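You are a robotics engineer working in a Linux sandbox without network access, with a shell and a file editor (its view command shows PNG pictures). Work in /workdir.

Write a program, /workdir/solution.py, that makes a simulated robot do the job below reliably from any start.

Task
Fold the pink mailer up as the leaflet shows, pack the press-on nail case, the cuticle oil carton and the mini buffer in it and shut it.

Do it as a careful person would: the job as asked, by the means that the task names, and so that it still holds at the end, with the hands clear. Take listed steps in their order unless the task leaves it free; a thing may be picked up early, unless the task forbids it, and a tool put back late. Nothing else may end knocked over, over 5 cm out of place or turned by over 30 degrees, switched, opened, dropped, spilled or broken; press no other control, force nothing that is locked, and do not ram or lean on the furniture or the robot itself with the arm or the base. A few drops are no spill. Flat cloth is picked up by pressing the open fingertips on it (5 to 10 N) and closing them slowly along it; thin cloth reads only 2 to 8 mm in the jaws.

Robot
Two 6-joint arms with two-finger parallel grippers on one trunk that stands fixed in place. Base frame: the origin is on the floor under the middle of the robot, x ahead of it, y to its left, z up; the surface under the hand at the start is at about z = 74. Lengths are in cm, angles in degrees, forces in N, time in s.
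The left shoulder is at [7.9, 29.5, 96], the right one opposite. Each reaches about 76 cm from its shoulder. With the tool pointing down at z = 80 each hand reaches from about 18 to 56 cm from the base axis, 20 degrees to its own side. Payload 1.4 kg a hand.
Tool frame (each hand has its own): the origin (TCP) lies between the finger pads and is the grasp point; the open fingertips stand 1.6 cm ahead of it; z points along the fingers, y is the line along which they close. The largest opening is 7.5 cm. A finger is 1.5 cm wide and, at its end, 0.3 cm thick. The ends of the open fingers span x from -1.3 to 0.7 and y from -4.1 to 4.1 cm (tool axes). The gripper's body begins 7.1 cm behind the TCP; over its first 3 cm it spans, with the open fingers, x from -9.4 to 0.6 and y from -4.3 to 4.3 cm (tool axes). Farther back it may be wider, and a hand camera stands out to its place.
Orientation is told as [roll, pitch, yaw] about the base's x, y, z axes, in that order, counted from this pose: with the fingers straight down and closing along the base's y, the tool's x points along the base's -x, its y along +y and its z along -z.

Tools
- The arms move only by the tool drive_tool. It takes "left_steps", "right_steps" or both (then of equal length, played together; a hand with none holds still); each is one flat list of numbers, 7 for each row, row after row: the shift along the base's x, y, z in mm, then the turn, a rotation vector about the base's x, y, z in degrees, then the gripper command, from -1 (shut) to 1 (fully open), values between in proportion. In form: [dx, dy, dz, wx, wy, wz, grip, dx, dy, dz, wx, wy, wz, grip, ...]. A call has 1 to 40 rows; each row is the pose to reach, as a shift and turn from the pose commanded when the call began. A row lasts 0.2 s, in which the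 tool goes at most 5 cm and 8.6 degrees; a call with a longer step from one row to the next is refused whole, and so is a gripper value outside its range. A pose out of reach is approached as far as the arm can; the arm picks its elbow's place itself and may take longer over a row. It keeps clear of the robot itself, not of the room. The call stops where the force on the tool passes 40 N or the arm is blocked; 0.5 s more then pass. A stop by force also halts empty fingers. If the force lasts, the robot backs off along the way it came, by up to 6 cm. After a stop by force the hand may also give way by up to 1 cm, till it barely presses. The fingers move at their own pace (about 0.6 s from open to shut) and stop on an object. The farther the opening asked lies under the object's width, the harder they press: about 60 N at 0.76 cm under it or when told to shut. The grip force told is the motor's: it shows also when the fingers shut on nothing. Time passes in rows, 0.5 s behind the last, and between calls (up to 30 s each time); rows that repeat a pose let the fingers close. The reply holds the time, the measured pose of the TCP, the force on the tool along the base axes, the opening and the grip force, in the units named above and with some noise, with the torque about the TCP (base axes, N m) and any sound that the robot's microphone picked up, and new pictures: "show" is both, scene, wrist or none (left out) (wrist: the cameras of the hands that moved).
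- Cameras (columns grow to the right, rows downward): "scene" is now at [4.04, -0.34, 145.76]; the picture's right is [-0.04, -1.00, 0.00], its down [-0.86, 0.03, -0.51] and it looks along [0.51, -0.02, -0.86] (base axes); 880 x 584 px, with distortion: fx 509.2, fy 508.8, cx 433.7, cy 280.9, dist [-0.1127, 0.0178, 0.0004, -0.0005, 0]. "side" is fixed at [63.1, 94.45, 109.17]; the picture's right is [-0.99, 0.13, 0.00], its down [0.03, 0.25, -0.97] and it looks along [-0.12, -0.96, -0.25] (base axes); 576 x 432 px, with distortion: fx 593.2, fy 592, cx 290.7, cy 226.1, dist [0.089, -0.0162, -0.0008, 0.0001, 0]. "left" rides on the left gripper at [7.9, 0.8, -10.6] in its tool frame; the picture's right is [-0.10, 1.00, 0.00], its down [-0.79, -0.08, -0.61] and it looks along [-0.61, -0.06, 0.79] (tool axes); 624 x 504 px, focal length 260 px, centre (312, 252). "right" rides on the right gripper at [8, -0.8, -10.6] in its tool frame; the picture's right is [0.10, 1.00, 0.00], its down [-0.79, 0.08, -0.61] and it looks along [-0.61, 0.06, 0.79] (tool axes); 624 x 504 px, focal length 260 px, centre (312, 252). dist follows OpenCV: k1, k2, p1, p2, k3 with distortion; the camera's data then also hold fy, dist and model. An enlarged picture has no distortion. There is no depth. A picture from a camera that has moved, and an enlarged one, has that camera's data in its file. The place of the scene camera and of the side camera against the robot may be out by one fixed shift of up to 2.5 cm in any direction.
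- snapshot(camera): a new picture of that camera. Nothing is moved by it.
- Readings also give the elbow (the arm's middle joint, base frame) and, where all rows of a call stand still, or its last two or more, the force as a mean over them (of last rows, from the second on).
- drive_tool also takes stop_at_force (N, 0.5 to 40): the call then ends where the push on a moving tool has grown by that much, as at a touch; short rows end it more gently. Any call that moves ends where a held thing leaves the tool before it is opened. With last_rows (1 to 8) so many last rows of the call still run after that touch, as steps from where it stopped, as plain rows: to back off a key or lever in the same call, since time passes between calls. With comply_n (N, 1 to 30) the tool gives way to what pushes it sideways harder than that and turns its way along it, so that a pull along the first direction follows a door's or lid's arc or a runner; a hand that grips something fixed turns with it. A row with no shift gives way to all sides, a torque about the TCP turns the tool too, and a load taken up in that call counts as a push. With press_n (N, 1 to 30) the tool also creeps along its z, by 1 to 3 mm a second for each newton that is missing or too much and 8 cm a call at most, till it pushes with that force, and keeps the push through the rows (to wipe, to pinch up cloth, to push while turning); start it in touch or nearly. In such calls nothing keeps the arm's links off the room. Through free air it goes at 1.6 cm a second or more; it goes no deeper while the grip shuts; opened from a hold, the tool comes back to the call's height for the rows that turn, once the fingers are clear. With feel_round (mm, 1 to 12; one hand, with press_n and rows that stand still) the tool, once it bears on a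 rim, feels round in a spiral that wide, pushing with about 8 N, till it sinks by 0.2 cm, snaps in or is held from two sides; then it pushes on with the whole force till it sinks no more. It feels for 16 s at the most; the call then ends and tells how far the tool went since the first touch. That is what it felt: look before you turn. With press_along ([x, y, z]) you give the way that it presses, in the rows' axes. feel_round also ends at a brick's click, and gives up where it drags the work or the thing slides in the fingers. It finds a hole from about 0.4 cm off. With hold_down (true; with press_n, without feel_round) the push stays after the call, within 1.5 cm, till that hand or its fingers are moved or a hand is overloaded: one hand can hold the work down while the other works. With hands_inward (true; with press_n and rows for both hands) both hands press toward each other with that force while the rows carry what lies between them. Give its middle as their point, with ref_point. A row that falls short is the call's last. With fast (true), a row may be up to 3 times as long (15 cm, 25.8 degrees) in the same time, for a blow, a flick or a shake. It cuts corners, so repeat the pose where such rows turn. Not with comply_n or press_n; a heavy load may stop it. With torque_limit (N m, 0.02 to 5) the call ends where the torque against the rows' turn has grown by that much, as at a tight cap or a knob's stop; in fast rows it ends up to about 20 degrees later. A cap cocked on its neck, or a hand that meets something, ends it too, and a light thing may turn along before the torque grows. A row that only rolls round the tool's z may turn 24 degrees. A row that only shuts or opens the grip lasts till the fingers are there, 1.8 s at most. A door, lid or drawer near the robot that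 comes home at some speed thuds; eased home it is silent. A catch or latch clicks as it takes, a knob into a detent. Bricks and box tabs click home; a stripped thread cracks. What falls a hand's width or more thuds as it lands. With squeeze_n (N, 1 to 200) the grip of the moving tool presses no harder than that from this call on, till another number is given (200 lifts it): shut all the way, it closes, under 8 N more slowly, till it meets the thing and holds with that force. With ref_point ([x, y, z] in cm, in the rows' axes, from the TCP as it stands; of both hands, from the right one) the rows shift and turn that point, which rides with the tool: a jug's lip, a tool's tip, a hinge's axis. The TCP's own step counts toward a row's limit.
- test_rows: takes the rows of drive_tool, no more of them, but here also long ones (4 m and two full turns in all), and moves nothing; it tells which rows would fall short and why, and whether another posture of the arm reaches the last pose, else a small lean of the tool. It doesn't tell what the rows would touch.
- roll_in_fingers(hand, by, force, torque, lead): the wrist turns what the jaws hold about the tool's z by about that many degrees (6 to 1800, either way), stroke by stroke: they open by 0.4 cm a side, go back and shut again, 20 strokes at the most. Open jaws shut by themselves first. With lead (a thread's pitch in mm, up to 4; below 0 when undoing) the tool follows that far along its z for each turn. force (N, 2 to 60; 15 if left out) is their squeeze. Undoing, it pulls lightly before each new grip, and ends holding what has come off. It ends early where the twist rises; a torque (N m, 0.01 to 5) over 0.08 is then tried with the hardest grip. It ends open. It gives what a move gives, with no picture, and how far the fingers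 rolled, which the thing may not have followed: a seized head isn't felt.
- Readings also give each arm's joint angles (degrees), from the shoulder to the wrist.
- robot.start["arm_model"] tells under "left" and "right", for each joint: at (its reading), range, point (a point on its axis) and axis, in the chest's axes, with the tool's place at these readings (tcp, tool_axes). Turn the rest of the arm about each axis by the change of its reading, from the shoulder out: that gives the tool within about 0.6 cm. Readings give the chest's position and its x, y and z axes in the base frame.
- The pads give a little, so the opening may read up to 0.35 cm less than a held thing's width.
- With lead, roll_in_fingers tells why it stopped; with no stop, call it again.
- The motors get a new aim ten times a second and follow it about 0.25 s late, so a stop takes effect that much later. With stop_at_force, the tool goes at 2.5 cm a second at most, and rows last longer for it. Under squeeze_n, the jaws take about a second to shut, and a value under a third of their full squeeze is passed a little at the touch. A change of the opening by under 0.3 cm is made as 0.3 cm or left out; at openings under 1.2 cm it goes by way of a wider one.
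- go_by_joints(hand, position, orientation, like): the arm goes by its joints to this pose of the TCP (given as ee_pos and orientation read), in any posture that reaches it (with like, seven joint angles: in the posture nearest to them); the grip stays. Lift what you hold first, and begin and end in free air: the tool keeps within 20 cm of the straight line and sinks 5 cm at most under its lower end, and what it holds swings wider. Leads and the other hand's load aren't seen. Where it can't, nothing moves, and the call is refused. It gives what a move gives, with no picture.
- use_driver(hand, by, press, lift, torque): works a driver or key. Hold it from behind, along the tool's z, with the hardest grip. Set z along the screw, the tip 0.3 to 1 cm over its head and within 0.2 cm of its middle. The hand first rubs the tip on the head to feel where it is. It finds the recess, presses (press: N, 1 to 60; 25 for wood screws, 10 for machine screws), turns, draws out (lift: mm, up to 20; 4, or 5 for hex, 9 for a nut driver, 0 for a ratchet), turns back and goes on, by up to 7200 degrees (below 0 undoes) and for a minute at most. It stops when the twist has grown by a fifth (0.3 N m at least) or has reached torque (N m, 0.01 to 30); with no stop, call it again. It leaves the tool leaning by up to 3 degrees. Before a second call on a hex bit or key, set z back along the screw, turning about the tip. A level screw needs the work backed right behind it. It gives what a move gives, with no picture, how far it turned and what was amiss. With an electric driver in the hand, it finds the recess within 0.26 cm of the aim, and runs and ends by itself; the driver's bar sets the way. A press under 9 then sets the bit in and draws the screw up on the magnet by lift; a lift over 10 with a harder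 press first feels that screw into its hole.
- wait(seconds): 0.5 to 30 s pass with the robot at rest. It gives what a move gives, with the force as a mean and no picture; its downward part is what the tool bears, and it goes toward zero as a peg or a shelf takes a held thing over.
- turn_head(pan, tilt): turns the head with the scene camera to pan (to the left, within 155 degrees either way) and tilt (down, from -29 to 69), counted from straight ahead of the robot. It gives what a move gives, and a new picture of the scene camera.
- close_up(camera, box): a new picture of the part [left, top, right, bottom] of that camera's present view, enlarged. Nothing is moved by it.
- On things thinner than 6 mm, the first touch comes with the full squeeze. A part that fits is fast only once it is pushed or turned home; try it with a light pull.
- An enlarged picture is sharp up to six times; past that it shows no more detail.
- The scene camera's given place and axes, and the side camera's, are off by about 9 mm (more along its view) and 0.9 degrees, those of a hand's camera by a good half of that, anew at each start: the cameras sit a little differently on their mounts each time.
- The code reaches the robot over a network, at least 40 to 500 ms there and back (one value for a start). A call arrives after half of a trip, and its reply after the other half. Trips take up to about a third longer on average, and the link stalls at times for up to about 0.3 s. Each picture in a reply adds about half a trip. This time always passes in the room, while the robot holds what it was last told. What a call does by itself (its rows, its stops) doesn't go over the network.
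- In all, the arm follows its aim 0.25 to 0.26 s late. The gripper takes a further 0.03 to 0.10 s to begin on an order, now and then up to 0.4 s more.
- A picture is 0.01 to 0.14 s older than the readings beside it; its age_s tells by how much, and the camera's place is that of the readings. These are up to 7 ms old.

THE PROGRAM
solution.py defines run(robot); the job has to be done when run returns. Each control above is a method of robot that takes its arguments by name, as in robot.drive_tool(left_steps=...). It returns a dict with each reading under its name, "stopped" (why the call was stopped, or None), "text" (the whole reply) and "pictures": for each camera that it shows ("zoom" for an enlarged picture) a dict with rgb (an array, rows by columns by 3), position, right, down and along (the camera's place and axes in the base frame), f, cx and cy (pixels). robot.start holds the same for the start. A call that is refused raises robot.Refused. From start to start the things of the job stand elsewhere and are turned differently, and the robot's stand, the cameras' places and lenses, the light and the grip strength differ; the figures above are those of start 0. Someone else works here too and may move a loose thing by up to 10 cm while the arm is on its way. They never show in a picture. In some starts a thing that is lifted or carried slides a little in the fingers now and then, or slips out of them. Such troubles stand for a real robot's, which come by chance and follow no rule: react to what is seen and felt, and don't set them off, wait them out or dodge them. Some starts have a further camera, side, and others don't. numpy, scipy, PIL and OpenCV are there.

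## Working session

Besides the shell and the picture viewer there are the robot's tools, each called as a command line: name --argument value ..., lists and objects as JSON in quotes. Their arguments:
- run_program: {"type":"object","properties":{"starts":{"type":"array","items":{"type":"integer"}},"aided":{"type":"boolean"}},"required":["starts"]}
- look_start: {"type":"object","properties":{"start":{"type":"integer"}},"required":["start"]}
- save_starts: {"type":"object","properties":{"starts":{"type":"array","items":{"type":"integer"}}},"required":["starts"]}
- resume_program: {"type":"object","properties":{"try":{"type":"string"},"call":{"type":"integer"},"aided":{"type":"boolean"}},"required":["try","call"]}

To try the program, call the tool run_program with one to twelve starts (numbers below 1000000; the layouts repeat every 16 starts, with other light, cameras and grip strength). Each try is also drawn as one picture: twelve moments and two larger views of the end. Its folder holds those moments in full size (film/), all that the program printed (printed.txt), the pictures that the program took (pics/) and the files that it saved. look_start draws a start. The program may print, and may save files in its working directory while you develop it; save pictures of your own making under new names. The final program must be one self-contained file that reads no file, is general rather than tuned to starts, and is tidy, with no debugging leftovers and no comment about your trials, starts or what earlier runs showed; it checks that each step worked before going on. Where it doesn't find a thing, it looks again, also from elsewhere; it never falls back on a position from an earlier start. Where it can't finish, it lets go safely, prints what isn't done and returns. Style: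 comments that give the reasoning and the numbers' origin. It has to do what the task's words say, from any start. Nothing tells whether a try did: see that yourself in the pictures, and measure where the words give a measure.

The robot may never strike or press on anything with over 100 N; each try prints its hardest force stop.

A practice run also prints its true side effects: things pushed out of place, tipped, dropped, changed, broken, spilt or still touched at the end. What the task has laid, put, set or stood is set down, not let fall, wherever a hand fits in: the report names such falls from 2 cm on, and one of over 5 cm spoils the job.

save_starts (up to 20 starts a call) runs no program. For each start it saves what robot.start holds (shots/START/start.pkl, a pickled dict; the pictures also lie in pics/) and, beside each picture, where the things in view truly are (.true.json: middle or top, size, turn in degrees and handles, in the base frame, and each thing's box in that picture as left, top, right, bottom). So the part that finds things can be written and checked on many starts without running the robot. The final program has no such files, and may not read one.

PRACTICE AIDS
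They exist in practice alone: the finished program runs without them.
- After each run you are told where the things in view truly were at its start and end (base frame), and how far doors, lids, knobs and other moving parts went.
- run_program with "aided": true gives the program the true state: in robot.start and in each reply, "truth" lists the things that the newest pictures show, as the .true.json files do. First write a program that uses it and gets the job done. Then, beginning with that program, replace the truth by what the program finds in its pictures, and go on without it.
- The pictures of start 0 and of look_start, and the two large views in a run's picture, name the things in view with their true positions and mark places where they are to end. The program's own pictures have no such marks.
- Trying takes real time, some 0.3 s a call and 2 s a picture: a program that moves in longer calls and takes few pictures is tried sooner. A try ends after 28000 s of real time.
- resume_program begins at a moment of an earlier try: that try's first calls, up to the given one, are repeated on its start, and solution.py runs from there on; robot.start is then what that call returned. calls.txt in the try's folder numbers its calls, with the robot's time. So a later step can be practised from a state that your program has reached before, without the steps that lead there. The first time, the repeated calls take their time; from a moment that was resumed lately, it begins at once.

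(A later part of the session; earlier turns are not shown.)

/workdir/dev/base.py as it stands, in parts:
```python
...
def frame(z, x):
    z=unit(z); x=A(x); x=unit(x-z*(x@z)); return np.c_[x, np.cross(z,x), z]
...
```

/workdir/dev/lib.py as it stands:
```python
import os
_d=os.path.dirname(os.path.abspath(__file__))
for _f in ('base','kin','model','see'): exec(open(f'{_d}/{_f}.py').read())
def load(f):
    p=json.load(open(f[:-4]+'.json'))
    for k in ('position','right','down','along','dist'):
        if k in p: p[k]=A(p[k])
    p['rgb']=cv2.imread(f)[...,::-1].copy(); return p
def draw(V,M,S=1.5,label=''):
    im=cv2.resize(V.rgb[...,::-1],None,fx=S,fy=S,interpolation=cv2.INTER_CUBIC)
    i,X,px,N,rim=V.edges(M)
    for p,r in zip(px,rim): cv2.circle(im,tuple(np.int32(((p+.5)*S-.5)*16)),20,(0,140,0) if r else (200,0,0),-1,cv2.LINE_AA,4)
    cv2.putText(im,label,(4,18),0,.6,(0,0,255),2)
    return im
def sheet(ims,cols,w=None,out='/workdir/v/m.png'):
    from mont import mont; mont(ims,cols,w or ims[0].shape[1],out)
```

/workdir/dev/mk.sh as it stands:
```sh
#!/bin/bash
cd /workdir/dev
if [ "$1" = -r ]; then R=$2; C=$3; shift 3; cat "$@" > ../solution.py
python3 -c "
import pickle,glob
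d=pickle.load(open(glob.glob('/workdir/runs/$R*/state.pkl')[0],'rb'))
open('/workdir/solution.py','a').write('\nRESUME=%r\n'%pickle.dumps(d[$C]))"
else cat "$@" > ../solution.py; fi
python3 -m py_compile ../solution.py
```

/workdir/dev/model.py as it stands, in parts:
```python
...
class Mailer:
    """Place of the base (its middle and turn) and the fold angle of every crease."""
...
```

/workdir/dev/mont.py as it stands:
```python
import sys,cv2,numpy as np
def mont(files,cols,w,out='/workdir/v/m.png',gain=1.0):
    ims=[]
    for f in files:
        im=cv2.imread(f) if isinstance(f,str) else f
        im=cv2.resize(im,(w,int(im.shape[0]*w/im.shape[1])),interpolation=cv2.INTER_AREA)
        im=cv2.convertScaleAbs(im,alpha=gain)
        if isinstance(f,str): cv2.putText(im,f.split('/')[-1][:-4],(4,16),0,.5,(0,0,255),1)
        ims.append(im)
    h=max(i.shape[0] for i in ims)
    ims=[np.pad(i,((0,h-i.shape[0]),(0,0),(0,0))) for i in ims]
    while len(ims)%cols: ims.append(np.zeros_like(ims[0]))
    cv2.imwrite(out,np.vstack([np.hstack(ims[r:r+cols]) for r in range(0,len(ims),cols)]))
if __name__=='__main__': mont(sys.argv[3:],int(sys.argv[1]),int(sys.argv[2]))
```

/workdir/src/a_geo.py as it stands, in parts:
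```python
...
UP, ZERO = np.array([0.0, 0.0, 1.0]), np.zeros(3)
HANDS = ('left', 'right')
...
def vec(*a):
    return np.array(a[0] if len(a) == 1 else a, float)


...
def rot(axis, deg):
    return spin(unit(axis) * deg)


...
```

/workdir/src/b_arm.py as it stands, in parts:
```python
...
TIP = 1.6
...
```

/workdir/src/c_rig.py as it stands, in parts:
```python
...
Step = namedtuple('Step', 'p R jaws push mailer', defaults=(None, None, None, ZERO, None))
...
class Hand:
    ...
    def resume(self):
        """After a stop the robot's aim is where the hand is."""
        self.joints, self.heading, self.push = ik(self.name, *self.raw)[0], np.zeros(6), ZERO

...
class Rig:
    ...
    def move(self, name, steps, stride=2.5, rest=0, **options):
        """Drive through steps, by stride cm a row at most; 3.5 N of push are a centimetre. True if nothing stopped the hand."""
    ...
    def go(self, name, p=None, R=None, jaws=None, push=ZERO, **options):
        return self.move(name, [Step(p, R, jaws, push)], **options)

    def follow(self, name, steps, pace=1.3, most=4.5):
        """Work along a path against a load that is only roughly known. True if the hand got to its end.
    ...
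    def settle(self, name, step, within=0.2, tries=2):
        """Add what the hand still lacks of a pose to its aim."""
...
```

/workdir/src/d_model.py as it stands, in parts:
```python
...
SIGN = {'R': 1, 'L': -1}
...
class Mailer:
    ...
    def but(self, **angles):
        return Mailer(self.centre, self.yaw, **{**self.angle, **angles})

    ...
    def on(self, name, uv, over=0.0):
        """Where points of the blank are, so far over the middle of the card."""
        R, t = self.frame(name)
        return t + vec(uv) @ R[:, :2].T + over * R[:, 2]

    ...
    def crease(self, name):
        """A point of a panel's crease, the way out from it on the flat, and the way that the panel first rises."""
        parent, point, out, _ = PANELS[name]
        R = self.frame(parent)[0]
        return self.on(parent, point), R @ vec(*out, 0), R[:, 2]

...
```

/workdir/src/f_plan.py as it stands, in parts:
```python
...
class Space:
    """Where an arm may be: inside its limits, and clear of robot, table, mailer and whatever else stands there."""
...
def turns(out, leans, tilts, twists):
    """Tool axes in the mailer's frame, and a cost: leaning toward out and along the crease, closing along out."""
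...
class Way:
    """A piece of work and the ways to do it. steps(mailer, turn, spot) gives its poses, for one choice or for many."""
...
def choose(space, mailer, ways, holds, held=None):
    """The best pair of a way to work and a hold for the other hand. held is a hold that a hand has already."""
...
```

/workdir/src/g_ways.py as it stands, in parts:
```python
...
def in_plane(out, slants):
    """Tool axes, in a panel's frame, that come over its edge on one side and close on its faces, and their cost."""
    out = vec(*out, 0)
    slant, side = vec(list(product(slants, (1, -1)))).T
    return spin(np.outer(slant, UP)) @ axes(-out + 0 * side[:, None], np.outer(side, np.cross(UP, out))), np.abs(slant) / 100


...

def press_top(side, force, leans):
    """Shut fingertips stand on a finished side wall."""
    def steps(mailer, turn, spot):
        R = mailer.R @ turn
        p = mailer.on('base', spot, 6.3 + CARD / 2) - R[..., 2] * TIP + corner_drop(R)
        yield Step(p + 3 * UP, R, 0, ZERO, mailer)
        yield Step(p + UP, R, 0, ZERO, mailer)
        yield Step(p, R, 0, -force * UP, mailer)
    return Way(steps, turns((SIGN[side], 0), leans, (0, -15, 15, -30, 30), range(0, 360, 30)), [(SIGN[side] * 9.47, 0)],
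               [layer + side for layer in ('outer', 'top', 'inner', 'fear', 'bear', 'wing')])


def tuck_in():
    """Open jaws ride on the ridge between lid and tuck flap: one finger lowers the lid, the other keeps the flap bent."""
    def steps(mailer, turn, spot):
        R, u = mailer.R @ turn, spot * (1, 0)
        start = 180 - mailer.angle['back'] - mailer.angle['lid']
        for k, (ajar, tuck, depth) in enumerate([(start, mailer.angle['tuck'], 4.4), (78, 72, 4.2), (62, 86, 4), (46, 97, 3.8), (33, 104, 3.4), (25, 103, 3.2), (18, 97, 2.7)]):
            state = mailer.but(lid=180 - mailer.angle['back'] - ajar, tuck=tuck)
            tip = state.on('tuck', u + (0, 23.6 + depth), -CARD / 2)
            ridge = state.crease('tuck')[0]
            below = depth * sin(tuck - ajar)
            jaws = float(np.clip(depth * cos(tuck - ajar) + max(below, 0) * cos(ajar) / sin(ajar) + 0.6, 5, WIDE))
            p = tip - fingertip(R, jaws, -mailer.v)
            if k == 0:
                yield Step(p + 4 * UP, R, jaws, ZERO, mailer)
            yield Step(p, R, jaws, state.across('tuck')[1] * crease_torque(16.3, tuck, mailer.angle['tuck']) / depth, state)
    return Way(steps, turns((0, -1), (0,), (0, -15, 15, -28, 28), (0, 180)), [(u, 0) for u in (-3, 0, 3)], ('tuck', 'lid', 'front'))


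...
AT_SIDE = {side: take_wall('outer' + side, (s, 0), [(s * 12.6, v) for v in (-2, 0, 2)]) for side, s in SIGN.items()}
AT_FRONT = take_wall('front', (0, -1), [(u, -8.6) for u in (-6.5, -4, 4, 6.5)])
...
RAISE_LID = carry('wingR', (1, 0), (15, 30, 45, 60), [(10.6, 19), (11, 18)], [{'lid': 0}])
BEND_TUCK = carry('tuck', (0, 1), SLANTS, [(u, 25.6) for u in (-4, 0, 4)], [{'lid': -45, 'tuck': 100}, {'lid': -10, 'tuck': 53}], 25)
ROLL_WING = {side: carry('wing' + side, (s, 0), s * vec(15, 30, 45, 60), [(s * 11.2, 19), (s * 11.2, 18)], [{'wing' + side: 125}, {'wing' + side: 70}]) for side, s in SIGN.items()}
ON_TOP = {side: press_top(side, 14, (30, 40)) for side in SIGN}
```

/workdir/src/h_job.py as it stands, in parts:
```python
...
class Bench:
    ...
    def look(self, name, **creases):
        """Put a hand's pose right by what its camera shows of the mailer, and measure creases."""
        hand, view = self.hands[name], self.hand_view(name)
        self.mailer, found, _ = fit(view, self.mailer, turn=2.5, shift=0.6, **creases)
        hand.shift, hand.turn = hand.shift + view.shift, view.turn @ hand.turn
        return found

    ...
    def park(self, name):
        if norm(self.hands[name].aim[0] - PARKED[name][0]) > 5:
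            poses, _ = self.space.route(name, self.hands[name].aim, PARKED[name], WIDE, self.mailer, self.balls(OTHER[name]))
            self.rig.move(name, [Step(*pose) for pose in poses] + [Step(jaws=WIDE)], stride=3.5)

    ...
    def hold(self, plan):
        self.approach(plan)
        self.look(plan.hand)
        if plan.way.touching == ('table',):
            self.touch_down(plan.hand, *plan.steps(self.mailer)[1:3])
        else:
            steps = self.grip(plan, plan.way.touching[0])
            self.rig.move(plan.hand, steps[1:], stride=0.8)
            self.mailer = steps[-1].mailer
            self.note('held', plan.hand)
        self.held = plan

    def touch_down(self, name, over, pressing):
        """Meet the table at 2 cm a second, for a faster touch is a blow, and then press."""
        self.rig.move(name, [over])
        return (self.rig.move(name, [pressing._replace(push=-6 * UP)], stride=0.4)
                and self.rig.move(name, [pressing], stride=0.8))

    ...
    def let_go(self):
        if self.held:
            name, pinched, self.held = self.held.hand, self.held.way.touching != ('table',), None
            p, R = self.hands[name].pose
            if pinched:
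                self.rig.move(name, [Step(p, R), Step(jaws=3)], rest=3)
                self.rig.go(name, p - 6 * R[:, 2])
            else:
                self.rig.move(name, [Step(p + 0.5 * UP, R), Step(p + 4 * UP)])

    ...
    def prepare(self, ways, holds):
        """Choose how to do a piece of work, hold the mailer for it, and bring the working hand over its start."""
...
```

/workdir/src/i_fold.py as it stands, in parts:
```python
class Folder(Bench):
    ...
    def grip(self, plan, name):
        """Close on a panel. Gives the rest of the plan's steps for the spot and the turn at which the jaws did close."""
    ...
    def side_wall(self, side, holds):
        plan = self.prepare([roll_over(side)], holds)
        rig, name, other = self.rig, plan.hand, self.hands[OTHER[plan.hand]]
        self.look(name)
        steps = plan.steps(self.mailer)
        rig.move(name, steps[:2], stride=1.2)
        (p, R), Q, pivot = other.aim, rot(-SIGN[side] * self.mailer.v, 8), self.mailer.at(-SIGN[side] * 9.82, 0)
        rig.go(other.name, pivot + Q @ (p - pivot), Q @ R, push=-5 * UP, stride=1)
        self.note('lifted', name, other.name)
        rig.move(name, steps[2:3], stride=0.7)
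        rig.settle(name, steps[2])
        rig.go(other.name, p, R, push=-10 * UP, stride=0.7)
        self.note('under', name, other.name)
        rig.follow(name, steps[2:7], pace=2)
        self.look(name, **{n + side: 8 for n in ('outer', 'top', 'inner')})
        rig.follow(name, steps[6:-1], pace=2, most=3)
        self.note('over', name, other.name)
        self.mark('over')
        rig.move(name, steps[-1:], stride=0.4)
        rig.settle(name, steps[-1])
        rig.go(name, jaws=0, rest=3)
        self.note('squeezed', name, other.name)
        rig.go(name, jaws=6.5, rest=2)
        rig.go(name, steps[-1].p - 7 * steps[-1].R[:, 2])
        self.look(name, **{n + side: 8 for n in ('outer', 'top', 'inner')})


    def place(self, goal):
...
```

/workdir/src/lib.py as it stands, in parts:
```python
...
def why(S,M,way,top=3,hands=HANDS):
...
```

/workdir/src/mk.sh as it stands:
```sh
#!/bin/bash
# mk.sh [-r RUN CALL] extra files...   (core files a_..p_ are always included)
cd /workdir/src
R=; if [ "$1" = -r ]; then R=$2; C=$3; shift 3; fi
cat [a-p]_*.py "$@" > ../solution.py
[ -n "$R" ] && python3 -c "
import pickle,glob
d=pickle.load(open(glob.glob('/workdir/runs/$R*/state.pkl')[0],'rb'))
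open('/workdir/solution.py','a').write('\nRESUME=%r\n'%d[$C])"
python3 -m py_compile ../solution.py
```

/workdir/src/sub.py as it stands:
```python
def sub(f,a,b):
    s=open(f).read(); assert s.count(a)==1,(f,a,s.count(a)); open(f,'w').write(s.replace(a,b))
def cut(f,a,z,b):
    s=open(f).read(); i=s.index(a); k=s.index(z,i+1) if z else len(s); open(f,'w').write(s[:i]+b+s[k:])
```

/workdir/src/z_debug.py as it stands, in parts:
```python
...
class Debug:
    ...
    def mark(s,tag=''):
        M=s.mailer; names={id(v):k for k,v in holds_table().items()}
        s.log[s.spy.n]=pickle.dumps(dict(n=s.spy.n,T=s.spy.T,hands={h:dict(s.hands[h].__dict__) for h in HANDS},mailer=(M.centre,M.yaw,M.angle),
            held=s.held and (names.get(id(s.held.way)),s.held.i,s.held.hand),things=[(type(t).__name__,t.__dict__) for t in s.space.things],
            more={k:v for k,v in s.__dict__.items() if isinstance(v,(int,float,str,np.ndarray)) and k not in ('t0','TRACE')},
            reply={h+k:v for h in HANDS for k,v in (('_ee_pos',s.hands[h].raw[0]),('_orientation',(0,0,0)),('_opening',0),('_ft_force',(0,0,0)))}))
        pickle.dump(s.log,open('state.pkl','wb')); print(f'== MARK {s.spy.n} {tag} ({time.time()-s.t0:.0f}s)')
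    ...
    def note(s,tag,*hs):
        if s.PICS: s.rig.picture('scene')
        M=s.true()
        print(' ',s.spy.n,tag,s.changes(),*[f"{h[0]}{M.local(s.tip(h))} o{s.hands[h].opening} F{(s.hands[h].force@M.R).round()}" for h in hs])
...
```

```bash
cd /workdir/src; cat > e.py <<'EOF'
from sub import *
sub('g_ways.py',"{'wing' + side: 70}])","{'wing' + side: 70}], 20)")
sub('h_job.py',"if plan.way.touching == ('table',):","if not plan.steps(self.mailer)[0].jaws:")
sub('h_job.py',"self.held.way.touching != ('table',), None","self.held.steps(self.mailer)[0].jaws, None")
sub('i_fold.py',"""        rig.go(name, jaws=6.5, rest=2)
""","""        rig.go(name, squeeze_n=10, rest=2)
        rig.go(name, push=-14 * UP, stride=1)
        rig.move(name, steps[-1:], squeeze_n=200, rest=2)
""")
open('i_fold.py','a').write('''    def press_tabs(self, side):
        plan = self.prepare([press_top(side, 14, (0, 15))], [])
        self.look(plan.hand)
        steps = plan.steps(self.mailer)
        self.rig.move(plan.hand, steps[1:2])
        self.rig.settle(plan.hand, steps[1], within=0.12)
        self.touch_down(plan.hand, *steps[1:3])
        self.note('pressed', plan.hand)
        self.rig.move(plan.hand, steps[1::-1])

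    def fold(self, way, name, holds):
        plan = self.prepare([way], holds)
        rig, side = self.rig, plan.hand
        self.look(side, **{'lid': 8, name: 8})
        steps = self.grip(plan, name)
        for step in steps[1:]:
            rig.move(side, [step], stride=1.2)
            self.note('', side)
        rig.go(side, jaws=4.5, rest=2)
        rig.go(side, steps[-1].p - 6 * steps[-1].R[:, 2])
        self.mailer = steps[-1].mailer
        self.look(side, **{'lid': 8, name: 8})


''')
EOF
python3 e.py
cat > t.py <<'EOF'
from lib import *
S=Space()
for c,yaw in (((42,-6),-90),((42,-8),-75),((40,-12),-75),((38,-13),-92)):
  M=Mailer(c,yaw,front=86,back=86,lid=-59,wingR=65,fearR=90,bearR=90,fearL=90,bearL=90,outerL=90,topL=90,innerL=90,outerR=90,topR=90,innerR=90)
  def t(tag,M,w,h):
    p=choose(S,M,[w],h); print(tag,p and (round(float(p.room),1),p.hand),end=' ')
  t('\nraise',M,RAISE_LID,[AT_SIDE['L'],AT_FRONT])
  M=M.but(lid=-9)
  t('wingL',M,ROLL_WING['L'],[AT_SIDE['R'],AT_FRONT]); M=M.but(wingL=70)
  t('tuck',M,BEND_TUCK,[*AT_SIDE.values(),AT_FRONT]); M=M.but(lid=-15,tuck=53)
  t('close',M,tuck_in(),list(ON_TOP.values()))
EOF
python3 t.py
```

```text
raise (2.5, 'right') wingL (0.5, 'left') tuck (1.9, 'left') close (-0.5, 'right') 
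raise None wingL None tuck (2.0, 'left') close None 
raise (1.0, 'right') wingL None tuck (2.0, 'left') close None 
raise (1.9, 'right') wingL None tuck (1.9, 'left') close (1.0, 'right') 
```

```bash
cd /workdir/src; cat > e.py <<'EOF'
from sub import *
sub('g_ways.py',"""        R, u = mailer.R @ turn, spot * (1, 0)
""","""        u = spot * (1, 0)
""")
sub('g_ways.py',"""            ridge = state.crease('tuck')[0]
""","""            R = rot(mailer.u, np.interp(ajar, (40, 90), (0, 28))) @ mailer.R @ turn
""")
sub('g_ways.py',"turns((0, -1), (0,), (0, -15, 15, -28, 28), (0, 180))","turns((0, -1), (0,), (0, -15, 15, -28, 28), (0, 180, 15, -15, 165, 195))")
EOF
python3 e.py; cat >> t.py <<'EOF'
  if c!=(40,-12): print(); why(S,M.but(lid=-9,tuck=0,wingL=0),ROLL_WING['L'],3,['left'])
EOF
python3 t.py
```

```text
raise (2.5, 'right') wingL (0.5, 'left') tuck (1.9, 'left') close (2.5, 'right') 
   l 0 z [ 0.9  0.3 -0.3] x [-0.2 -0.3 -0.9] [-11.2  19. ] wingL 2.9@7[-3 -1 -4.] front 3.0@5[  8   0 -12.] innerL 3.6@7[  8   0 -12.]
   l 4 z [ 0.8  0.2 -0.6] x [-0.5 -0.4 -0.8] [-11.2  19. ] tuck 2.3@5[-8 -3 -8.] J4 2.4@5 wingL 2.6@7[-0  1 -5.]
   l 1 z [ 0.9  0.3 -0.3] x [-0.2 -0.3 -0.9] [-11.2  18. ] front 2.1@5[  8   0 -12.] wingL 2.4@3[-3 -1 -4.] innerL 2.6@7[  8   0 -12.]

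raise None wingL None tuck (2.0, 'left') close (2.5, 'right') 
   l 13 z [ 0.5 -0.  -0.9] x [-0.8 -0.4 -0.4] [-11.2  18. ] J4 -3.2@5 tuck -1.9@4[-6 -1 -5.] lid 0.1@5[-4 -1 -2.]
   l 9 z [ 0.7  0.1 -0.7] x [-0.7 -0.4 -0.6] [-11.2  18. ] J4 -3.5@5 tuck -1.3@5[-9 -1 -5.] wingL 2.0@5[-0 -1 -5.]
   l 12 z [ 0.5 -0.  -0.9] x [-0.8 -0.4 -0.4] [-11.2  19. ] reach -3.7@5 tuck -1.9@4[-6 -1 -5.] lid 0.4@5[-4 -1 -2.]

raise (1.0, 'right') wingL None tuck (2.0, 'left') close (2.5, 'right') 
raise (1.9, 'right') wingL None tuck (1.9, 'left') close (2.5, 'right') 
   l 1 z [ 0.9  0.3 -0.3] x [-0.2 -0.3 -0.9] [-11.2  18. ] J4 -2.6@5 front 2.1@5[  8   0 -12.] wingL 2.4@3[-3 -1 -4.]
   l 5 z [ 0.8  0.2 -0.6] x [-0.5 -0.4 -0.8] [-11.2  18. ] reach -2.6@5 tuck 2.0@5[-8 -3 -8.] wingL 2.5@5[-3  1 -4.]
   l 0 z [ 0.9  0.3 -0.3] x [-0.2 -0.3 -0.9] [-11.2  19. ] J4 -2.7@5 wingL 2.9@3[-3  1 -4.] front 3.0@5[  8   0 -12.]
```

```bash
cd /workdir/src; cat > x1.py <<'EOF'
class Job(Debug,Folder): pass
def run(robot):
    j=Job(robot); rig=j.rig
    for h in HANDS: j.hands[h].resume()
    j.park('right'); j.let_go(); j.park('left'); j.press_tabs('L'); j.mark('tabs')
    j.place(Mailer((42,-7),-95)); j.mark('placed')
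    j.fold(RAISE_LID,'wingR',[AT_SIDE['L']]); j.mark('raised')
    j.fold(ROLL_WING['L'],'wingL',[AT_SIDE['R']]); j.mark('wingL')
    j.fold(BEND_TUCK,'tuck',[*AT_SIDE.values()]); j.mark('tuck')
EOF
./mk.sh -r 084 480 z_debug.py x1.py
```

```text
(no output)
```

resume_program --try "084_start3" --call 480 --aided true

```text
start 3: the program ran to its end; ended at 962 s after 121 calls; force stops 0; side effects: nail mailer left side is still touched; nail mailer left inner is still touched; picture: runs/085_start3/film.png
truly, at the start (base frame, cm): pink mailer middle [39.0, -27.4, 74.1], turned -127.0 degrees; press-on nail case middle [49.9, 13.0, 75.2], turned -179.0 degrees; pink mailer inside top [39.3, -27.7, 74.3], turned -127.0 degrees; cuticle oil carton middle [49.8, 20.2, 75.2], turned -179.0 degrees; mini buffer middle [49.7, 25.8, 75.2], turned -179.0 degrees; pink mailer left front ear middle [39.2, -12.4, 74.1], turned to -0.0 degrees (shut 90.0, open 0.0); pink mailer front wall middle [31.8, -21.9, 74.1], turned to 0.0 degrees (shut 90.0, open 0.0); pink mailer left outer wall middle [46.8, -17.1, 74.1], turned to -0.0 degrees (shut 90.0, open 0.0); pink mailer left wall top middle [49.0, -14.3, 74.1], turned to 0.0 degrees (shut 90.0, open 0.0); pink mailer right front ear middle [24.5, -31.6, 74.1], turned to -0.0 degrees (shut 90.0, open 0.0); pink mailer left inner wall middle [51.0, -11.6, 74.1], turned to 0.0 degrees (shut 90.0, open 0.0); pink mailer right outer wall middle [31.1, -37.8, 74.1], turned to -0.0 degrees (shut 90.0, open 0.0); pink mailer left back ear middle [53.4, -23.2, 74.1], turned to 0.0 degrees (shut 90.0, open 0.0); pink mailer back wall middle [46.2, -32.9, 74.1], turned to -0.0 degrees (shut 90.0,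 open 0.0); pink mailer right wall top middle [29.0, -40.5, 74.1], turned to 0.0 degrees (shut 90.0, open 0.0); pink mailer right inner wall middle [26.9, -43.3, 74.1], turned to 0.0 degrees (shut 90.0, open 0.0)
truly, at the end (base frame, cm): pink mailer middle [40.9, -8.2, 74.8], turned -96.0 degrees; press-on nail case middle [49.6, 13.7, 75.2], turned 178.0 degrees; pink mailer inside top [41.3, -8.2, 75.0], turned -96.0 degrees; cuticle oil carton middle [49.8, 20.9, 75.2], turned 178.0 degrees; mini buffer middle [49.9, 26.5, 75.2], turned 178.0 degrees; pink mailer left inner wall middle [41.8, 1.0, 77.9], turned to 93.4 degrees (shut 90.0, open 0.0); pink mailer left outer wall middle [41.9, 1.7, 77.9], turned to 89.6 degrees (shut 90.0, open 0.0); pink mailer left front ear middle [38.6, 1.7, 77.7], turned to 89.5 degrees (shut 90.0, open 0.0); pink mailer left wall top middle [41.8, 1.4, 81.0], turned to 87.1 degrees (shut 90.0, open 0.0); pink mailer left back ear middle [45.1, 1.0, 77.8], turned to 89.5 degrees (shut 90.0, open 0.0); pink mailer tuck flap middle [49.7, -8.9, 94.7], turned to 36.7 degrees (shut 90.0, open 0.0); pink mailer front wall middle [35.0, -7.5, 77.8], turned to 89.6 degrees (shut 90.0, open 0.0); pink mailer left lid wing middle [48.1, 1.6, 87.1], turned to 45.9 degrees (shut 90.0, open 0.0); pink mailer back wall middle [46.7, -8.7, 78.1], turned to 90.3 degrees (shut 90.0, open 0.0); pink mailer right lid wing middle [45.7, -18.3, 87.5], turned to 62.8 degrees (shut 90.0, open 0.0); pink mailer lid middle [48.6, -8.8, 86.6], turned to -21.1 degrees (shut 90.0, open 0.0)
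truly, parts that move: pink mailer left front ear turns from 90 (shut) to 0 (open) degrees: -0 at the start, -0 to 90 on the way, 89.5 at the end; pink mailer front wall turns from 90 (shut) to 0 (open) degrees: 0 at the start, 0 to 89.6 on the way, 89.6 at the end; pink mailer left outer wall turns from 90 (shut) to 0 (open) degrees: -0 at the start, -0 to 90.4 on the way, 89.6 at the end; pink mailer left wall top turns from 90 (shut) to 0 (open) degrees: 0 at the start, 0 to 88.4 on the way, 87.1 at the end; pink mailer right front ear turns from 90 (shut) to 0 (open) degrees: -0 at the start, -0 to 90 on the way, 89.9 at the end; pink mailer left inner wall turns from 90 (shut) to 0 (open) degrees: 0 at the start, 0 to 101.8 on the way, 93.4 at the end; pink mailer right outer wall turns from 90 (shut) to 0 (open) degrees: -0 at the start, -0 to 90.4 on the way, 89.6 at the end; pink mailer left back ear turns from 90 (shut) to 0 (open) degrees: 0 at the start, 0 to 90 on the way, 89.5 at the end
6] o0.19 F[-0.  7. -1.]
  528  [40.5 -8.4]-96 TILT 3 lid=-22 r[ 9.4  7.7 12.9] o0.19 F[-1.  6. -2.]
  530  [40.  -8.5]-97 TILT 3 lid=-2 r[ 9.2  5.9 12.3] o0.19 F[-0.  2.  2.]
  533 look r q0.85 fix[-0.9 -0.7  1.3][ 4. -5.  2.] lid~-24 wingR~62 [40.9 -7.9]-95 TILT 2 back=91 lid=-24
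== MARK 533 raised (181s)
  533 PLAN room 0.4 left spot[-11.2  18. ] z[ 0.3  0.7 -0.6] x[-0.1 -0.6 -0.8] | hold right spot[12.6 -2. ] z[-0.   0.5 -0.9] x[-0.  -0.9 -0.5]
  544 pinched [40.9 -8. ]-94  r[ 9.9 -2.1  2.8] o0.87 F[-1.  1.  0.]
  545 held [40.9 -8. ]-94  r[ 9.9 -2.1  2.8] o0.87 F[-1.  1.  0.]
  547 look l q0.95 fix[-0.3 -0.1  0.3][ 1. -4. -0.] lid~-26 wingL~-0 [40.9 -7.9]-94 
  551 pinched [41.  -7.9]-95 wingL=20 l[-11.2   7.3  12.1] o0.19 F[-1. -6.  1.]
  553  [41.  -7.9]-95 wingL=55 l[-10.3   6.4  12.4] o0.19 F[ 1.  8. -3.]
  555  [40.9 -8. ]-95 lid=-28 wingL=89 l[-9.   6.2 12.8] o0.19 F[-6. -4. -2.]
   >> 556 left hand out of reach, approached as far as the arm can: row 4 (row 4: the arm would meet the other arm; short by 0.5 cm and 8.0 degrees)
  557  [41. -8.]-95 wingL=110 l[-7.9  6.5 12.9] o0.19 F[-7. -3. -1.]
  559  [41. -8.]-95 wingL=108 l[-8.3  6.4 12.9] o0.23 F[7. 6. 2.]
  561  [40.9 -7.9]-94 wingL=90 l[-9.   6.2 12.8] o0.19 F[4. 5. 1.]
  563  [40.9 -7.9]-95 lid=-26 wingL=72 l[-10.    6.1  12.6] o0.19 F[3. 5. 1.]
  566 look l q0.80 fix[-0.4 -0.   0.7][ 1. -2. -2.] lid~-26 wingL~56 [40.9 -7.9]-95 wingL=59
== MARK 566 wingL (311s)
  566 PLAN room 0.3 right spot[ 0.  25.6] z[-0.7  0.5 -0.5] x[ 0.7  0.5 -0.5] | hold left spot[-12.6   0. ] z[ 0.   0.7 -0.7] x[ 0.  -0.7 -0.7]
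  577 pinched [40.7 -7.9]-95  l[-9.9  0.   2.7] o0.87 F[ 5.  4. -1.]
  578 held [40.7 -7.9]-95  l[-9.9  0.   2.7] o0.87 F[ 5.  4. -1.]
  581 look r q0.82 fix[0.6 0.2 0.4][ 2. -6.  0.] lid~-25 tuck~0 [40.7 -7.8]-95 
  586 pinched [40.7 -7.7]-95 lid=-21 tuck=14 r[ 0.2 10.1 17.8] o0.23 F[-2.  9.  1.]
  588  [40.7 -7.7]-96 lid=-18 tuck=28 r[ 0.4 10.  17.3] o0.23 F[-1.  6.  3.]
  590  [40.8 -7.7]-95 lid=-24 tuck=54 r[ 0.5 11.5 16. ] o0.23 F[-2.  5.  2.]
  592  [40.8 -7.7]-95 lid=-28 tuck=78 innerL=94 r[ 0.5 12.5 15.1] o0.23 F[-2. -1.  3.]
  594  [40.8 -7.8]-95 lid=-19 tuck=64 r[ 0.3 10.8 16. ] o0.23 F[-1. -1. -4.]
  596  [41.  -7.9]-95 lid=-8 tuck=49 r[ 0.4  8.6 16.8] o0.23 F[-1. -0. -4.]
  598  [41.  -8.2]-96 TILT 1 lid=0 tuck=37 wingL=45 r[ 0.2  6.7 17.5] o0.23 F[-2.  4. -4.]
  601 look r q0.93 fix[-0.2 -0.3  1.2][ 4. -3.  1.] lid~-24 tuck~39 [40.9 -8.2]-96 TILT 1 lid=-21
== MARK 601 tuck (457s)
```

```bash
cd /workdir; head -24 runs/085_start3/printed.txt | cut -c1-170; python3 dev/mont.py 3 560 runs/085_start3/fit5{33,47,66,81}.jpg runs/085_start3/fit601.jpg runs/085_start3/film/11*
```

```text
  485 PLAN room 2.5 left spot[-9.5  0. ] z[ 0.  0. -1.] x[ 0.5 -0.9  0. ] | hold None
   >> 491 heard: click, click
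  495 pressed [ 38.1 -12.8]-92 front=89 back=89 topR=92 innerR=87 topL=88 innerL=92 l[-9.5 -0.1  6.8] o0.0 F[-1.  1. 19.]
== MARK 496 tabs (55s)
  496 PLAN room 2.5 left spot[-4.  -8.6] z[ 0.3  0.  -1. ] x[-1.   0.1 -0.3] | hold None
  504 pinched [ 37.8 -12.7]-91 TILT 1  l[-4.2 -5.9  2.7] o0.19 F[-2. -2.  1.]
  506 held [41.2 -7.6]-94 TILT 1  l[-4.5 -5.7  2.7] o0.19 F[7. 3. 3.]
== MARK 509 placed (89s)
  509 PLAN room 1.9 right spot[10.6 19. ] z[-0.4  0.9 -0.3] x[ 0.1 -0.2 -1. ] | hold left spot[-12.6  -2. ] z[ 0.   0.5 -0.9] x[ 0.  -0.9 -0.5]
  516 pinched [41.2 -7.6]-94 TILT 1  l[-10.   -1.9   2.9] o0.87 F[5. 6. 0.]
  517 held [41.2 -7.6]-94 TILT 1  l[-10.   -1.9   2.9] o0.87 F[5. 6. 0.]
  519 look r q0.82 fix[ 0.1 -0.5  0.3][ 2. -6.  0.] lid~-58 wingR~59 [41.2 -7.6]-93 TILT 1 
  524 pinched [41.3 -7.6]-93 TILT 1  r[ 9.7 10.9 11.7] o0.23 F[ 1. -7.  0.]
  526  [40.9 -8.1]-94 TILT 3 lid=-40 wingR=63 r[ 9.6  9.6 12.6] o0.19 F[-0.  7. -1.]
  528  [40.5 -8.4]-96 TILT 3 lid=-22 r[ 9.4  7.7 12.9] o0.19 F[-1.  6. -2.]
  530  [40.  -8.5]-97 TILT 3 lid=-2 r[ 9.2  5.9 12.3] o0.19 F[-0.  2.  2.]
  533 look r q0.85 fix[-0.9 -0.7  1.3][ 4. -5.  2.] lid~-24 wingR~62 [40.9 -7.9]-95 TILT 2 back=91 lid=-24
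== MARK 533 raised (181s)
  533 PLAN room 0.4 left spot[-11.2  18. ] z[ 0.3  0.7 -0.6] x[-0.1 -0.6 -0.8] | hold right spot[12.6 -2. ] z[-0.   0.5 -0.9] x[-0.  -0.9 -0.5]
  544 pinched [40.9 -8. ]-94  r[ 9.9 -2.1  2.8] o0.87 F[-1.  1.  0.]
  545 held [40.9 -8. ]-94  r[ 9.9 -2.1  2.8] o0.87 F[-1.  1.  0.]
  547 look l q0.95 fix[-0.3 -0.1  0.3][ 1. -4. -0.] lid~-26 wingL~-0 [40.9 -7.9]-94 
  551 pinched [41.  -7.9]-95 wingL=20 l[-11.2   7.3  12.1] o0.19 F[-1. -6.  1.]
  553  [41.  -7.9]-95 wingL=55 l[-10.3   6.4  12.4] o0.19 F[ 1.  8. -3.]
```

View /workdir/v/m.png

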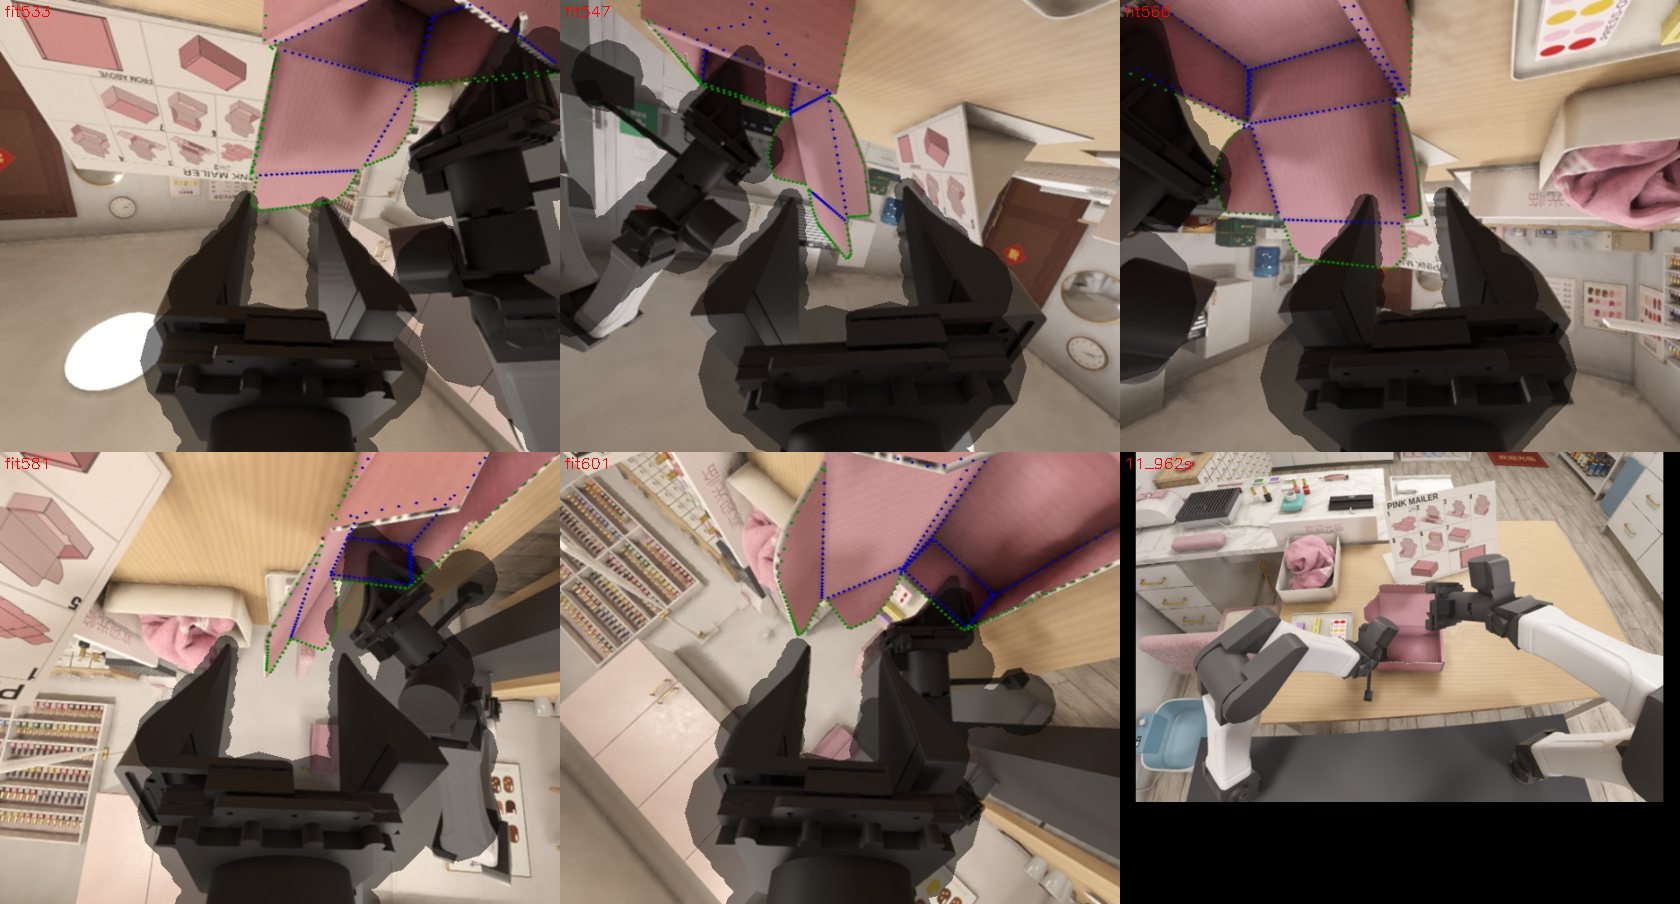

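```bash
cd /workdir/src
cat > e.py <<'EOF'
from sub import *
sub('g_ways.py',"""def press_top(side""","""def hem(side):
    \"\"\"Open jaws slide over the lid from the side. One finger lays the wing over, and then they squeeze the fold flat.\"\"\"
    name, s = 'wing' + side, SIGN[side]

    def steps(mailer, turn, spot):
        R, rest = mailer.frame('lid')[0] @ turn, mailer.angle[name]
        for u, over, jaws, wing in ((13.5, 1.1, 4, rest), (11, 1.1, 4, rest), (8.7, 1.1, 4, 95), (5.9, 1.3, 3.4, 135), (5.6, 0.3, 0, 172)):
            yield Step(mailer.on('lid', spot + (s * u, 0), over) - TIP * R[..., 2], R, jaws, ZERO, mailer.but(**{name: wing}))
    return Way(steps, in_plane((s, 0), s * vec(0, -15, 15, 30, 45)), [(0, 18.5)], (name, 'lid'))


def press_top(side""")
open('i_fold.py','a').write('''    def hem(self, side, holds):
        plan, name = self.prepare([hem(side)], holds), 'wing' + side
        rig, hand = self.rig, plan.hand
        self.look(hand, **{'lid': 8, name: 8})
        steps = plan.steps(self.mailer)
        rig.move(hand, steps[:2])
        rig.settle(hand, steps[1])
        for step in steps[2:]:
            rig.move(hand, [step], stride=0.5, rest=2)
            self.note('', hand)
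        rig.move(hand, [step._replace(jaws=5) for step in steps[-2::-1]], stride=0.7)
        self.look(hand, **{'lid': 8, name: 8})

    def shut(self):
        plan = self.prepare([tuck_in()], list(ON_TOP.values()))
        rig, hand = self.rig, plan.hand
        self.look(hand, lid=8, tuck=8)
        self.mark('over')
        steps = plan.steps(self.mailer)
        rig.move(hand, steps[:2], stride=1)
        rig.follow(hand, steps[1:], pace=1.8, most=2.5)
        self.note('tucked', hand)
        self.mark('tucked')


''')
EOF
python3 e.py
cat > t.py <<'EOF'
from lib import *
S=Space()
for c,yaw in (((41,-8),-96),((38,-13),-92),((38,-14),-115)):
  M=Mailer(c,yaw,front=90,back=90,lid=-21,wingR=63,wingL=46,tuck=37,fearR=90,bearR=90,fearL=90,bearL=90,outerL=90,topL=90,innerL=90,outerR=90,topR=90,innerR=90)
  def t(tag,M,w,h):
    p=choose(S,M,[w],h); print(tag,p and (round(float(p.room),1),p.hand))
    if not p or p.room<.5: why(S,M,w,2,['right' if 'R' in tag else 'left'])
  t('hemR',M,hem('R'),[AT_SIDE['L'],AT_FRONT])
  t('hemL',M,hem('L'),[AT_SIDE['R'],AT_FRONT])
  t('close',M.but(wingR=90,wingL=90),tuck_in(),list(ON_TOP.values()))
EOF
python3 t.py
```

```text
hemR (1.2, 'right')
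hemL (-0.0, 'left')
   l 7 z [ 0.9 -0.2 -0.5] x [0.5 0.3 0.8] [ 0.  18.5] J6 -0.0@4 J4 2.4@0 wingL 2.6@4[-0 -1 -5.]
   l 9 z [ 0.7 -0.3 -0.7] x [0.7 0.3 0.7] [ 0.  18.5] J4 -0.2@0 reach 0.4@4 J6 1.0@3
close (2.5, 'right')
hemR None
   r 8 z [-0.7 -0.3 -0.7] x [-0.7  0.3  0.7] [ 0.  18.5] J4 -0.8@0 wingR 1.1@4[-0  1 -5.] lid 1.1@4[-0  1 -5.]
   r 6 z [-0.9 -0.2 -0.5] x [-0.5  0.3  0.8] [ 0.  18.5] J4 -1.5@0 wingR 2.6@4[-0  1 -5.] lid 2.6@4[-0  1 -5.]
hemL (1.7, 'left')
close (2.5, 'right')
hemR (1.8, 'right')
hemL None
   l 2 z [1.  0.1 0.2] x [ 0.3 -0.3 -0.9] [ 0.  18.5] J4 -7.9@0 reach -2.1@4 table -0.8@4[  8   0 -12.]
   l 3 z [1.  0.1 0.2] x [-0.3  0.3  0.9] [ 0.  18.5] J4 -8.0@0 table -7.2@0arm outerL -1.7@4[-6  1 -5.]
close (2.5, 'right')
```

```bash
cd /workdir/src; cat > x1.py <<'EOF'
class Job(Debug,Folder): pass
def run(robot):
    j=Job(robot); rig=j.rig
    j.hem('R',[AT_SIDE['L']]); j.mark('hemR')
    j.place(Mailer((38.5,-12),-92)); j.mark('placed')
    j.hem('L',[AT_SIDE['R']]); j.mark('hemL')
    j.TRACE=True
    j.shut()
EOF
./mk.sh -r 085 601 z_debug.py x1.py
```

```text
(no output)
```

resume_program --try "085_start3" --call 601 --aided true

```text
start 3: the program crashed; ended at 1110 s after 67 calls; force stops 0; side effects: none; picture: runs/086_start3/film.png
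truly, at the start (base frame, cm): pink mailer middle [39.0, -27.4, 74.1], turned -127.0 degrees; press-on nail case middle [49.9, 13.0, 75.2], turned -179.0 degrees; pink mailer inside top [39.3, -27.7, 74.3], turned -127.0 degrees; cuticle oil carton middle [49.8, 20.2, 75.2], turned -179.0 degrees; mini buffer middle [49.7, 25.8, 75.2], turned -179.0 degrees; pink mailer left front ear middle [39.2, -12.4, 74.1], turned to -0.0 degrees (shut 90.0, open 0.0); pink mailer front wall middle [31.8, -21.9, 74.1], turned to 0.0 degrees (shut 90.0, open 0.0); pink mailer left outer wall middle [46.8, -17.1, 74.1], turned to -0.0 degrees (shut 90.0, open 0.0); pink mailer left wall top middle [49.0, -14.3, 74.1], turned to 0.0 degrees (shut 90.0, open 0.0); pink mailer right front ear middle [24.5, -31.6, 74.1], turned to -0.0 degrees (shut 90.0, open 0.0); pink mailer left inner wall middle [51.0, -11.6, 74.1], turned to 0.0 degrees (shut 90.0, open 0.0); pink mailer right outer wall middle [31.1, -37.8, 74.1], turned to -0.0 degrees (shut 90.0, open 0.0); pink mailer left back ear middle [53.4, -23.2, 74.1], turned to 0.0 degrees (shut 90.0, open 0.0); pink mailer back wall middle [46.2, -32.9, 74.1], turned to -0.0 degrees (shut 90.0, open 0.0); pink mailer right wall top middle [29.0, -40.5, 74.1], turned to 0.0 degrees (shut 90.0, open 0.0); pink mailer right inner wall middle [26.9, -43.3, 74.1], turned to 0.0 degrees (shut 90.0, open 0.0)
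truly, at the end (base frame, cm): pink mailer middle [45.9, -7.9, 74.1], turned -119.0 degrees; press-on nail case middle [49.1, 19.8, 75.2], turned 179.0 degrees; pink mailer inside top [46.3, -8.1, 74.3], turned -119.0 degrees; cuticle oil carton middle [49.7, 23.3, 75.2], turned 179.0 degrees; mini buffer middle [49.9, 26.5, 75.2], turned 178.0 degrees; pink mailer left lid wing middle [57.5, -2.2, 86.2], turned to 39.9 degrees (shut 90.0, open 0.0); pink mailer left wall top middle [50.5, 0.5, 80.5], turned to 84.7 degrees (shut 90.0, open 0.0); pink mailer left outer wall middle [50.7, 0.8, 77.3], turned to 89.6 degrees (shut 90.0, open 0.0); pink mailer left back ear middle [53.4, -1.1, 77.2], turned to 89.5 degrees (shut 90.0, open 0.0); pink mailer left inner wall middle [50.3, 0.2, 77.4], turned to 94.6 degrees (shut 90.0, open 0.0); pink mailer left front ear middle [47.7, 2.0, 77.1], turned to 89.5 degrees (shut 90.0, open 0.0); cream order tray middle [49.7, 19.7, 74.6], turned 178.0 degrees; pink mailer lid middle [53.6, -12.1, 85.5], turned to -29.6 degrees (shut 90.0, open 0.0); pink mailer back wall middle [51.1, -10.7, 77.3], turned to 90.1 degrees (shut 90.0, open 0.0); pink mailer front wall middle [40.8, -5.1, 77.3], turned to 90.8 degrees (shut 90.0, open 0.0); pink mailer tuck flap middle [55.7, -13.2, 93.2], turned to 36.7 degrees (shut 90.0, open 0.0)
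truly, parts that move: pink mailer left front ear turns from 90 (shut) to 0 (open) degrees: -0 at the start, -0 to 90 on the way, 89.5 at the end; pink mailer front wall turns from 90 (shut) to 0 (open) degrees: 0 at the start, 0 to 91.2 on the way, 90.8 at the end; pink mailer left outer wall turns from 90 (shut) to 0 (open) degrees: -0 at the start, -0 to 90.4 on the way, 89.6 at the end; pink mailer left wall top turns from 90 (shut) to 0 (open) degrees: 0 at the start, 0 to 88.4 on the way, 84.7 at the end; pink mailer right front ear turns from 90 (shut) to 0 (open) degrees: -0 at the start, -0 to 89.9 on the way, 89.5 at the end; pink mailer left inner wall turns from 90 (shut) to 0 (open) degrees: 0 at the start, 0 to 101.8 on the way, 94.6 at the end; pink mailer right outer wall turns from 90 (shut) to 0 (open) degrees: -0 at the start, -0 to 90.4 on the way, 89.6 at the end; pink mailer left back ear turns from 90 (shut) to 0 (open) degrees: 0 at the start, 0 to 90 on the way, 89.5 at the end
.]
== MARK 641 placed (140s)
  641 PLAN room 0.7 left spot[ 0.  18.5] z[1. 0. 0.] x[-0.  -0.5 -0.9] | hold right spot[12.6 -2. ] z[-0.   0.5 -0.9] x[-0.  -0.9 -0.5]
   >> 648 right hand out of reach, approached as far as the arm can: row 2 (row 2: the arm would meet the robot's body; short by 1.9 cm and 4.0 degrees)
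  650 pinched [49.6 -6.7]-94  r[ 15.4 -13.2  -0.1] o0.0 F[-2.  0. 12.]
  651 held [49.6 -6.7]-94  r[ 15.4 -13.2  -0.1] o0.0 F[-2.  0. 12.]
  654 look l q0.84 fix[-0.2  0.1  0.3][-1. -3.  0.] lid~-30 wingL~46 [49.6 -6.7]-94 
  659  [50.8 -6.5]-103 wingL=53 l[-10.3   6.8  11. ] o3.99 F[-1.  7. -2.]
  661  [49.3 -8.7]-104  l[-10.    7.3  11.3] o3.38 F[-1. -9.  4.]
  663  [45.6 -8.2]-120 TILT 4 lid=-30 wingL=28 l[-12.5   7.5  11.6] o0.19 F[  3. -12.   4.]
  665 look l q0.96 fix[-0.4 -0.5 -0.1][ 0. -3. -1.] lid~-31 wingL~43 [45.9 -7.9]-119 wingL=40
== MARK 665 hemL (202s)
  665 PLAN room 0.4 right spot[3. 0.] z[-0.3 -0.  -1. ] x[ 1.  -0.  -0.3] | hold left spot[-9.5  0. ] z[ 0.5  0.3 -0.8] x[ 0.5 -0.8  0.1]
   >> 666 right hand out of reach, approached as far as the arm can: row 1 (row 1: the arm would meet the robot's body; short by 3.9 cm and 7.0 degrees)
   >> 667 right hand out of reach, approached as far as the arm can: row 1 (row 1: the arm would meet the robot's body; short by 2.4 cm and 1.0 degrees)
  668 route left room -0.6
Traceback (most recent call last):
  File "solution.py", line 1482, in run
    j.shut()
    ~~~~~~^^
  File "solution.py", line 1386, in shut
    plan = self.prepare([tuck_in()], list(ON_TOP.values()))
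  File "solution.py", line 1165, in prepare
    self.hold(new)
    ~~~~~~~~~^^^^^
  File "solution.py", line 1116, in hold
    self.approach(plan)
    ~~~~~~~~~~~~~^^^^^^
  File "solution.py", line 1113, in approach
    self.travel(plan.hand, step.p, step.R, WIDE if len(self.hands[plan.hand].mounts) < 3 else step.jaws)
    ~~~~~~~~~~~^^^^^^^^^^^^^^^^^^^^^^^^^^^^^^^^^^^^^^^^^^^^^^^^^^^^^^^^^^^^^^^^^^^^^^^^^^^^^^^^^^^^^^^^^
  File "solution.py", line 1469, in travel
    return super().travel(name,p,R,jaws,touching)
           ~~~~~~~~~~~~~~^^^^^^^^^^^^^^^^^^^^^^^^
  File "solution.py", line 1103, in travel
    raise Failed(f'the {name} hand found no free way')
<run_path>.Failed: the left hand found no free way
```

```bash
cd /workdir; head -16 runs/086_start3/printed.txt | cut -c1-220; ls runs/086_start3/*.jpg; python3 dev/mont.py 3 560 $(ls runs/086_start3/fit*.jpg | head -6)
```

```text
  601 PLAN room 1.5 right spot[ 0.  18.5] z[-0.9 -0.2 -0.5] x[-0.5  0.3  0.8] | hold left spot[-12.6  -2. ] z[ 0.   0.5 -0.9] x[ 0.  -0.9 -0.5]
  611 pinched [40.5 -8. ]-94 lid=-24 l[-9.9 -1.5  3.2] o0.87 F[ 3.  2. -0.]
  612 held [40.5 -8. ]-94  l[-9.9 -1.5  3.2] o0.87 F[ 3.  2. -0.]
  612 route right room 0.4
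  614 look r q0.83 fix[-0.6 -0.6  0.3][-2. -6. -1.] lid~-25 wingR~65 [40.5 -7.9]-94 
   >> 615 right hand out of reach, approached as far as the arm can: row 2 (row 2: joint 4 at its end (1 is at the shoulder); short by 0.4 cm and 3.0 degrees)
   >> 617 right hand out of reach, approached as far as the arm can: row 1 (row 1: joint 4 at its end (1 is at the shoulder); short by 0.9 cm and 2.0 degrees)
  619  [40.6 -7.8]-94 wingR=91 r[ 9.   9.4 11.6] o3.99 F[ 4.  6. -2.]
  621  [40.7 -7.7]-93 lid=-27 wingR=128 r[ 6.7  8.7 11.1] o3.38 F[ 6.  8. -4.]
  623  [40.9 -7.6]-94 TILT 2 wingR=172 r[ 6.3  8.2 12.1] o0.49 F[  0. -10.   1.]
   >> 624 right hand out of reach, approached as far as the arm can: row 10 (row 10: joint 4 at its end (1 is at the shoulder); short by 0.7 cm and 1.0 degrees)
  625 look r q0.91 fix[-0.6 -0.5 -0.4][-1. -6. -0.] lid~-28 wingR~93 [40.9 -7.5]-94 wingR=94
== MARK 625 hemR (99s)
  625 PLAN room 2.5 left spot[-4.  -8.6] z[ 0.3  0.  -1. ] x[-1.  -0.  -0.3] | hold None
  636 pinched [40.5 -7.5]-94 TILT 1 topL=85 l[-3.9 -5.9  2.9] o0.19 F[-4. -7.  2.]
  638 held [ 39.4 -11. ]-90 TILT 5  l[-3.7 -6.1  2.9] o0.19 F[-8. -4.  7.]
runs/086_start3/fit606.jpg
runs/086_start3/fit614.jpg
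runs/086_start3/fit625.jpg
runs/086_start3/fit631.jpg
runs/086_start3/fit641.jpg
runs/086_start3/fit645.jpg
runs/086_start3/fit654.jpg
runs/086_start3/fit665.jpg
```

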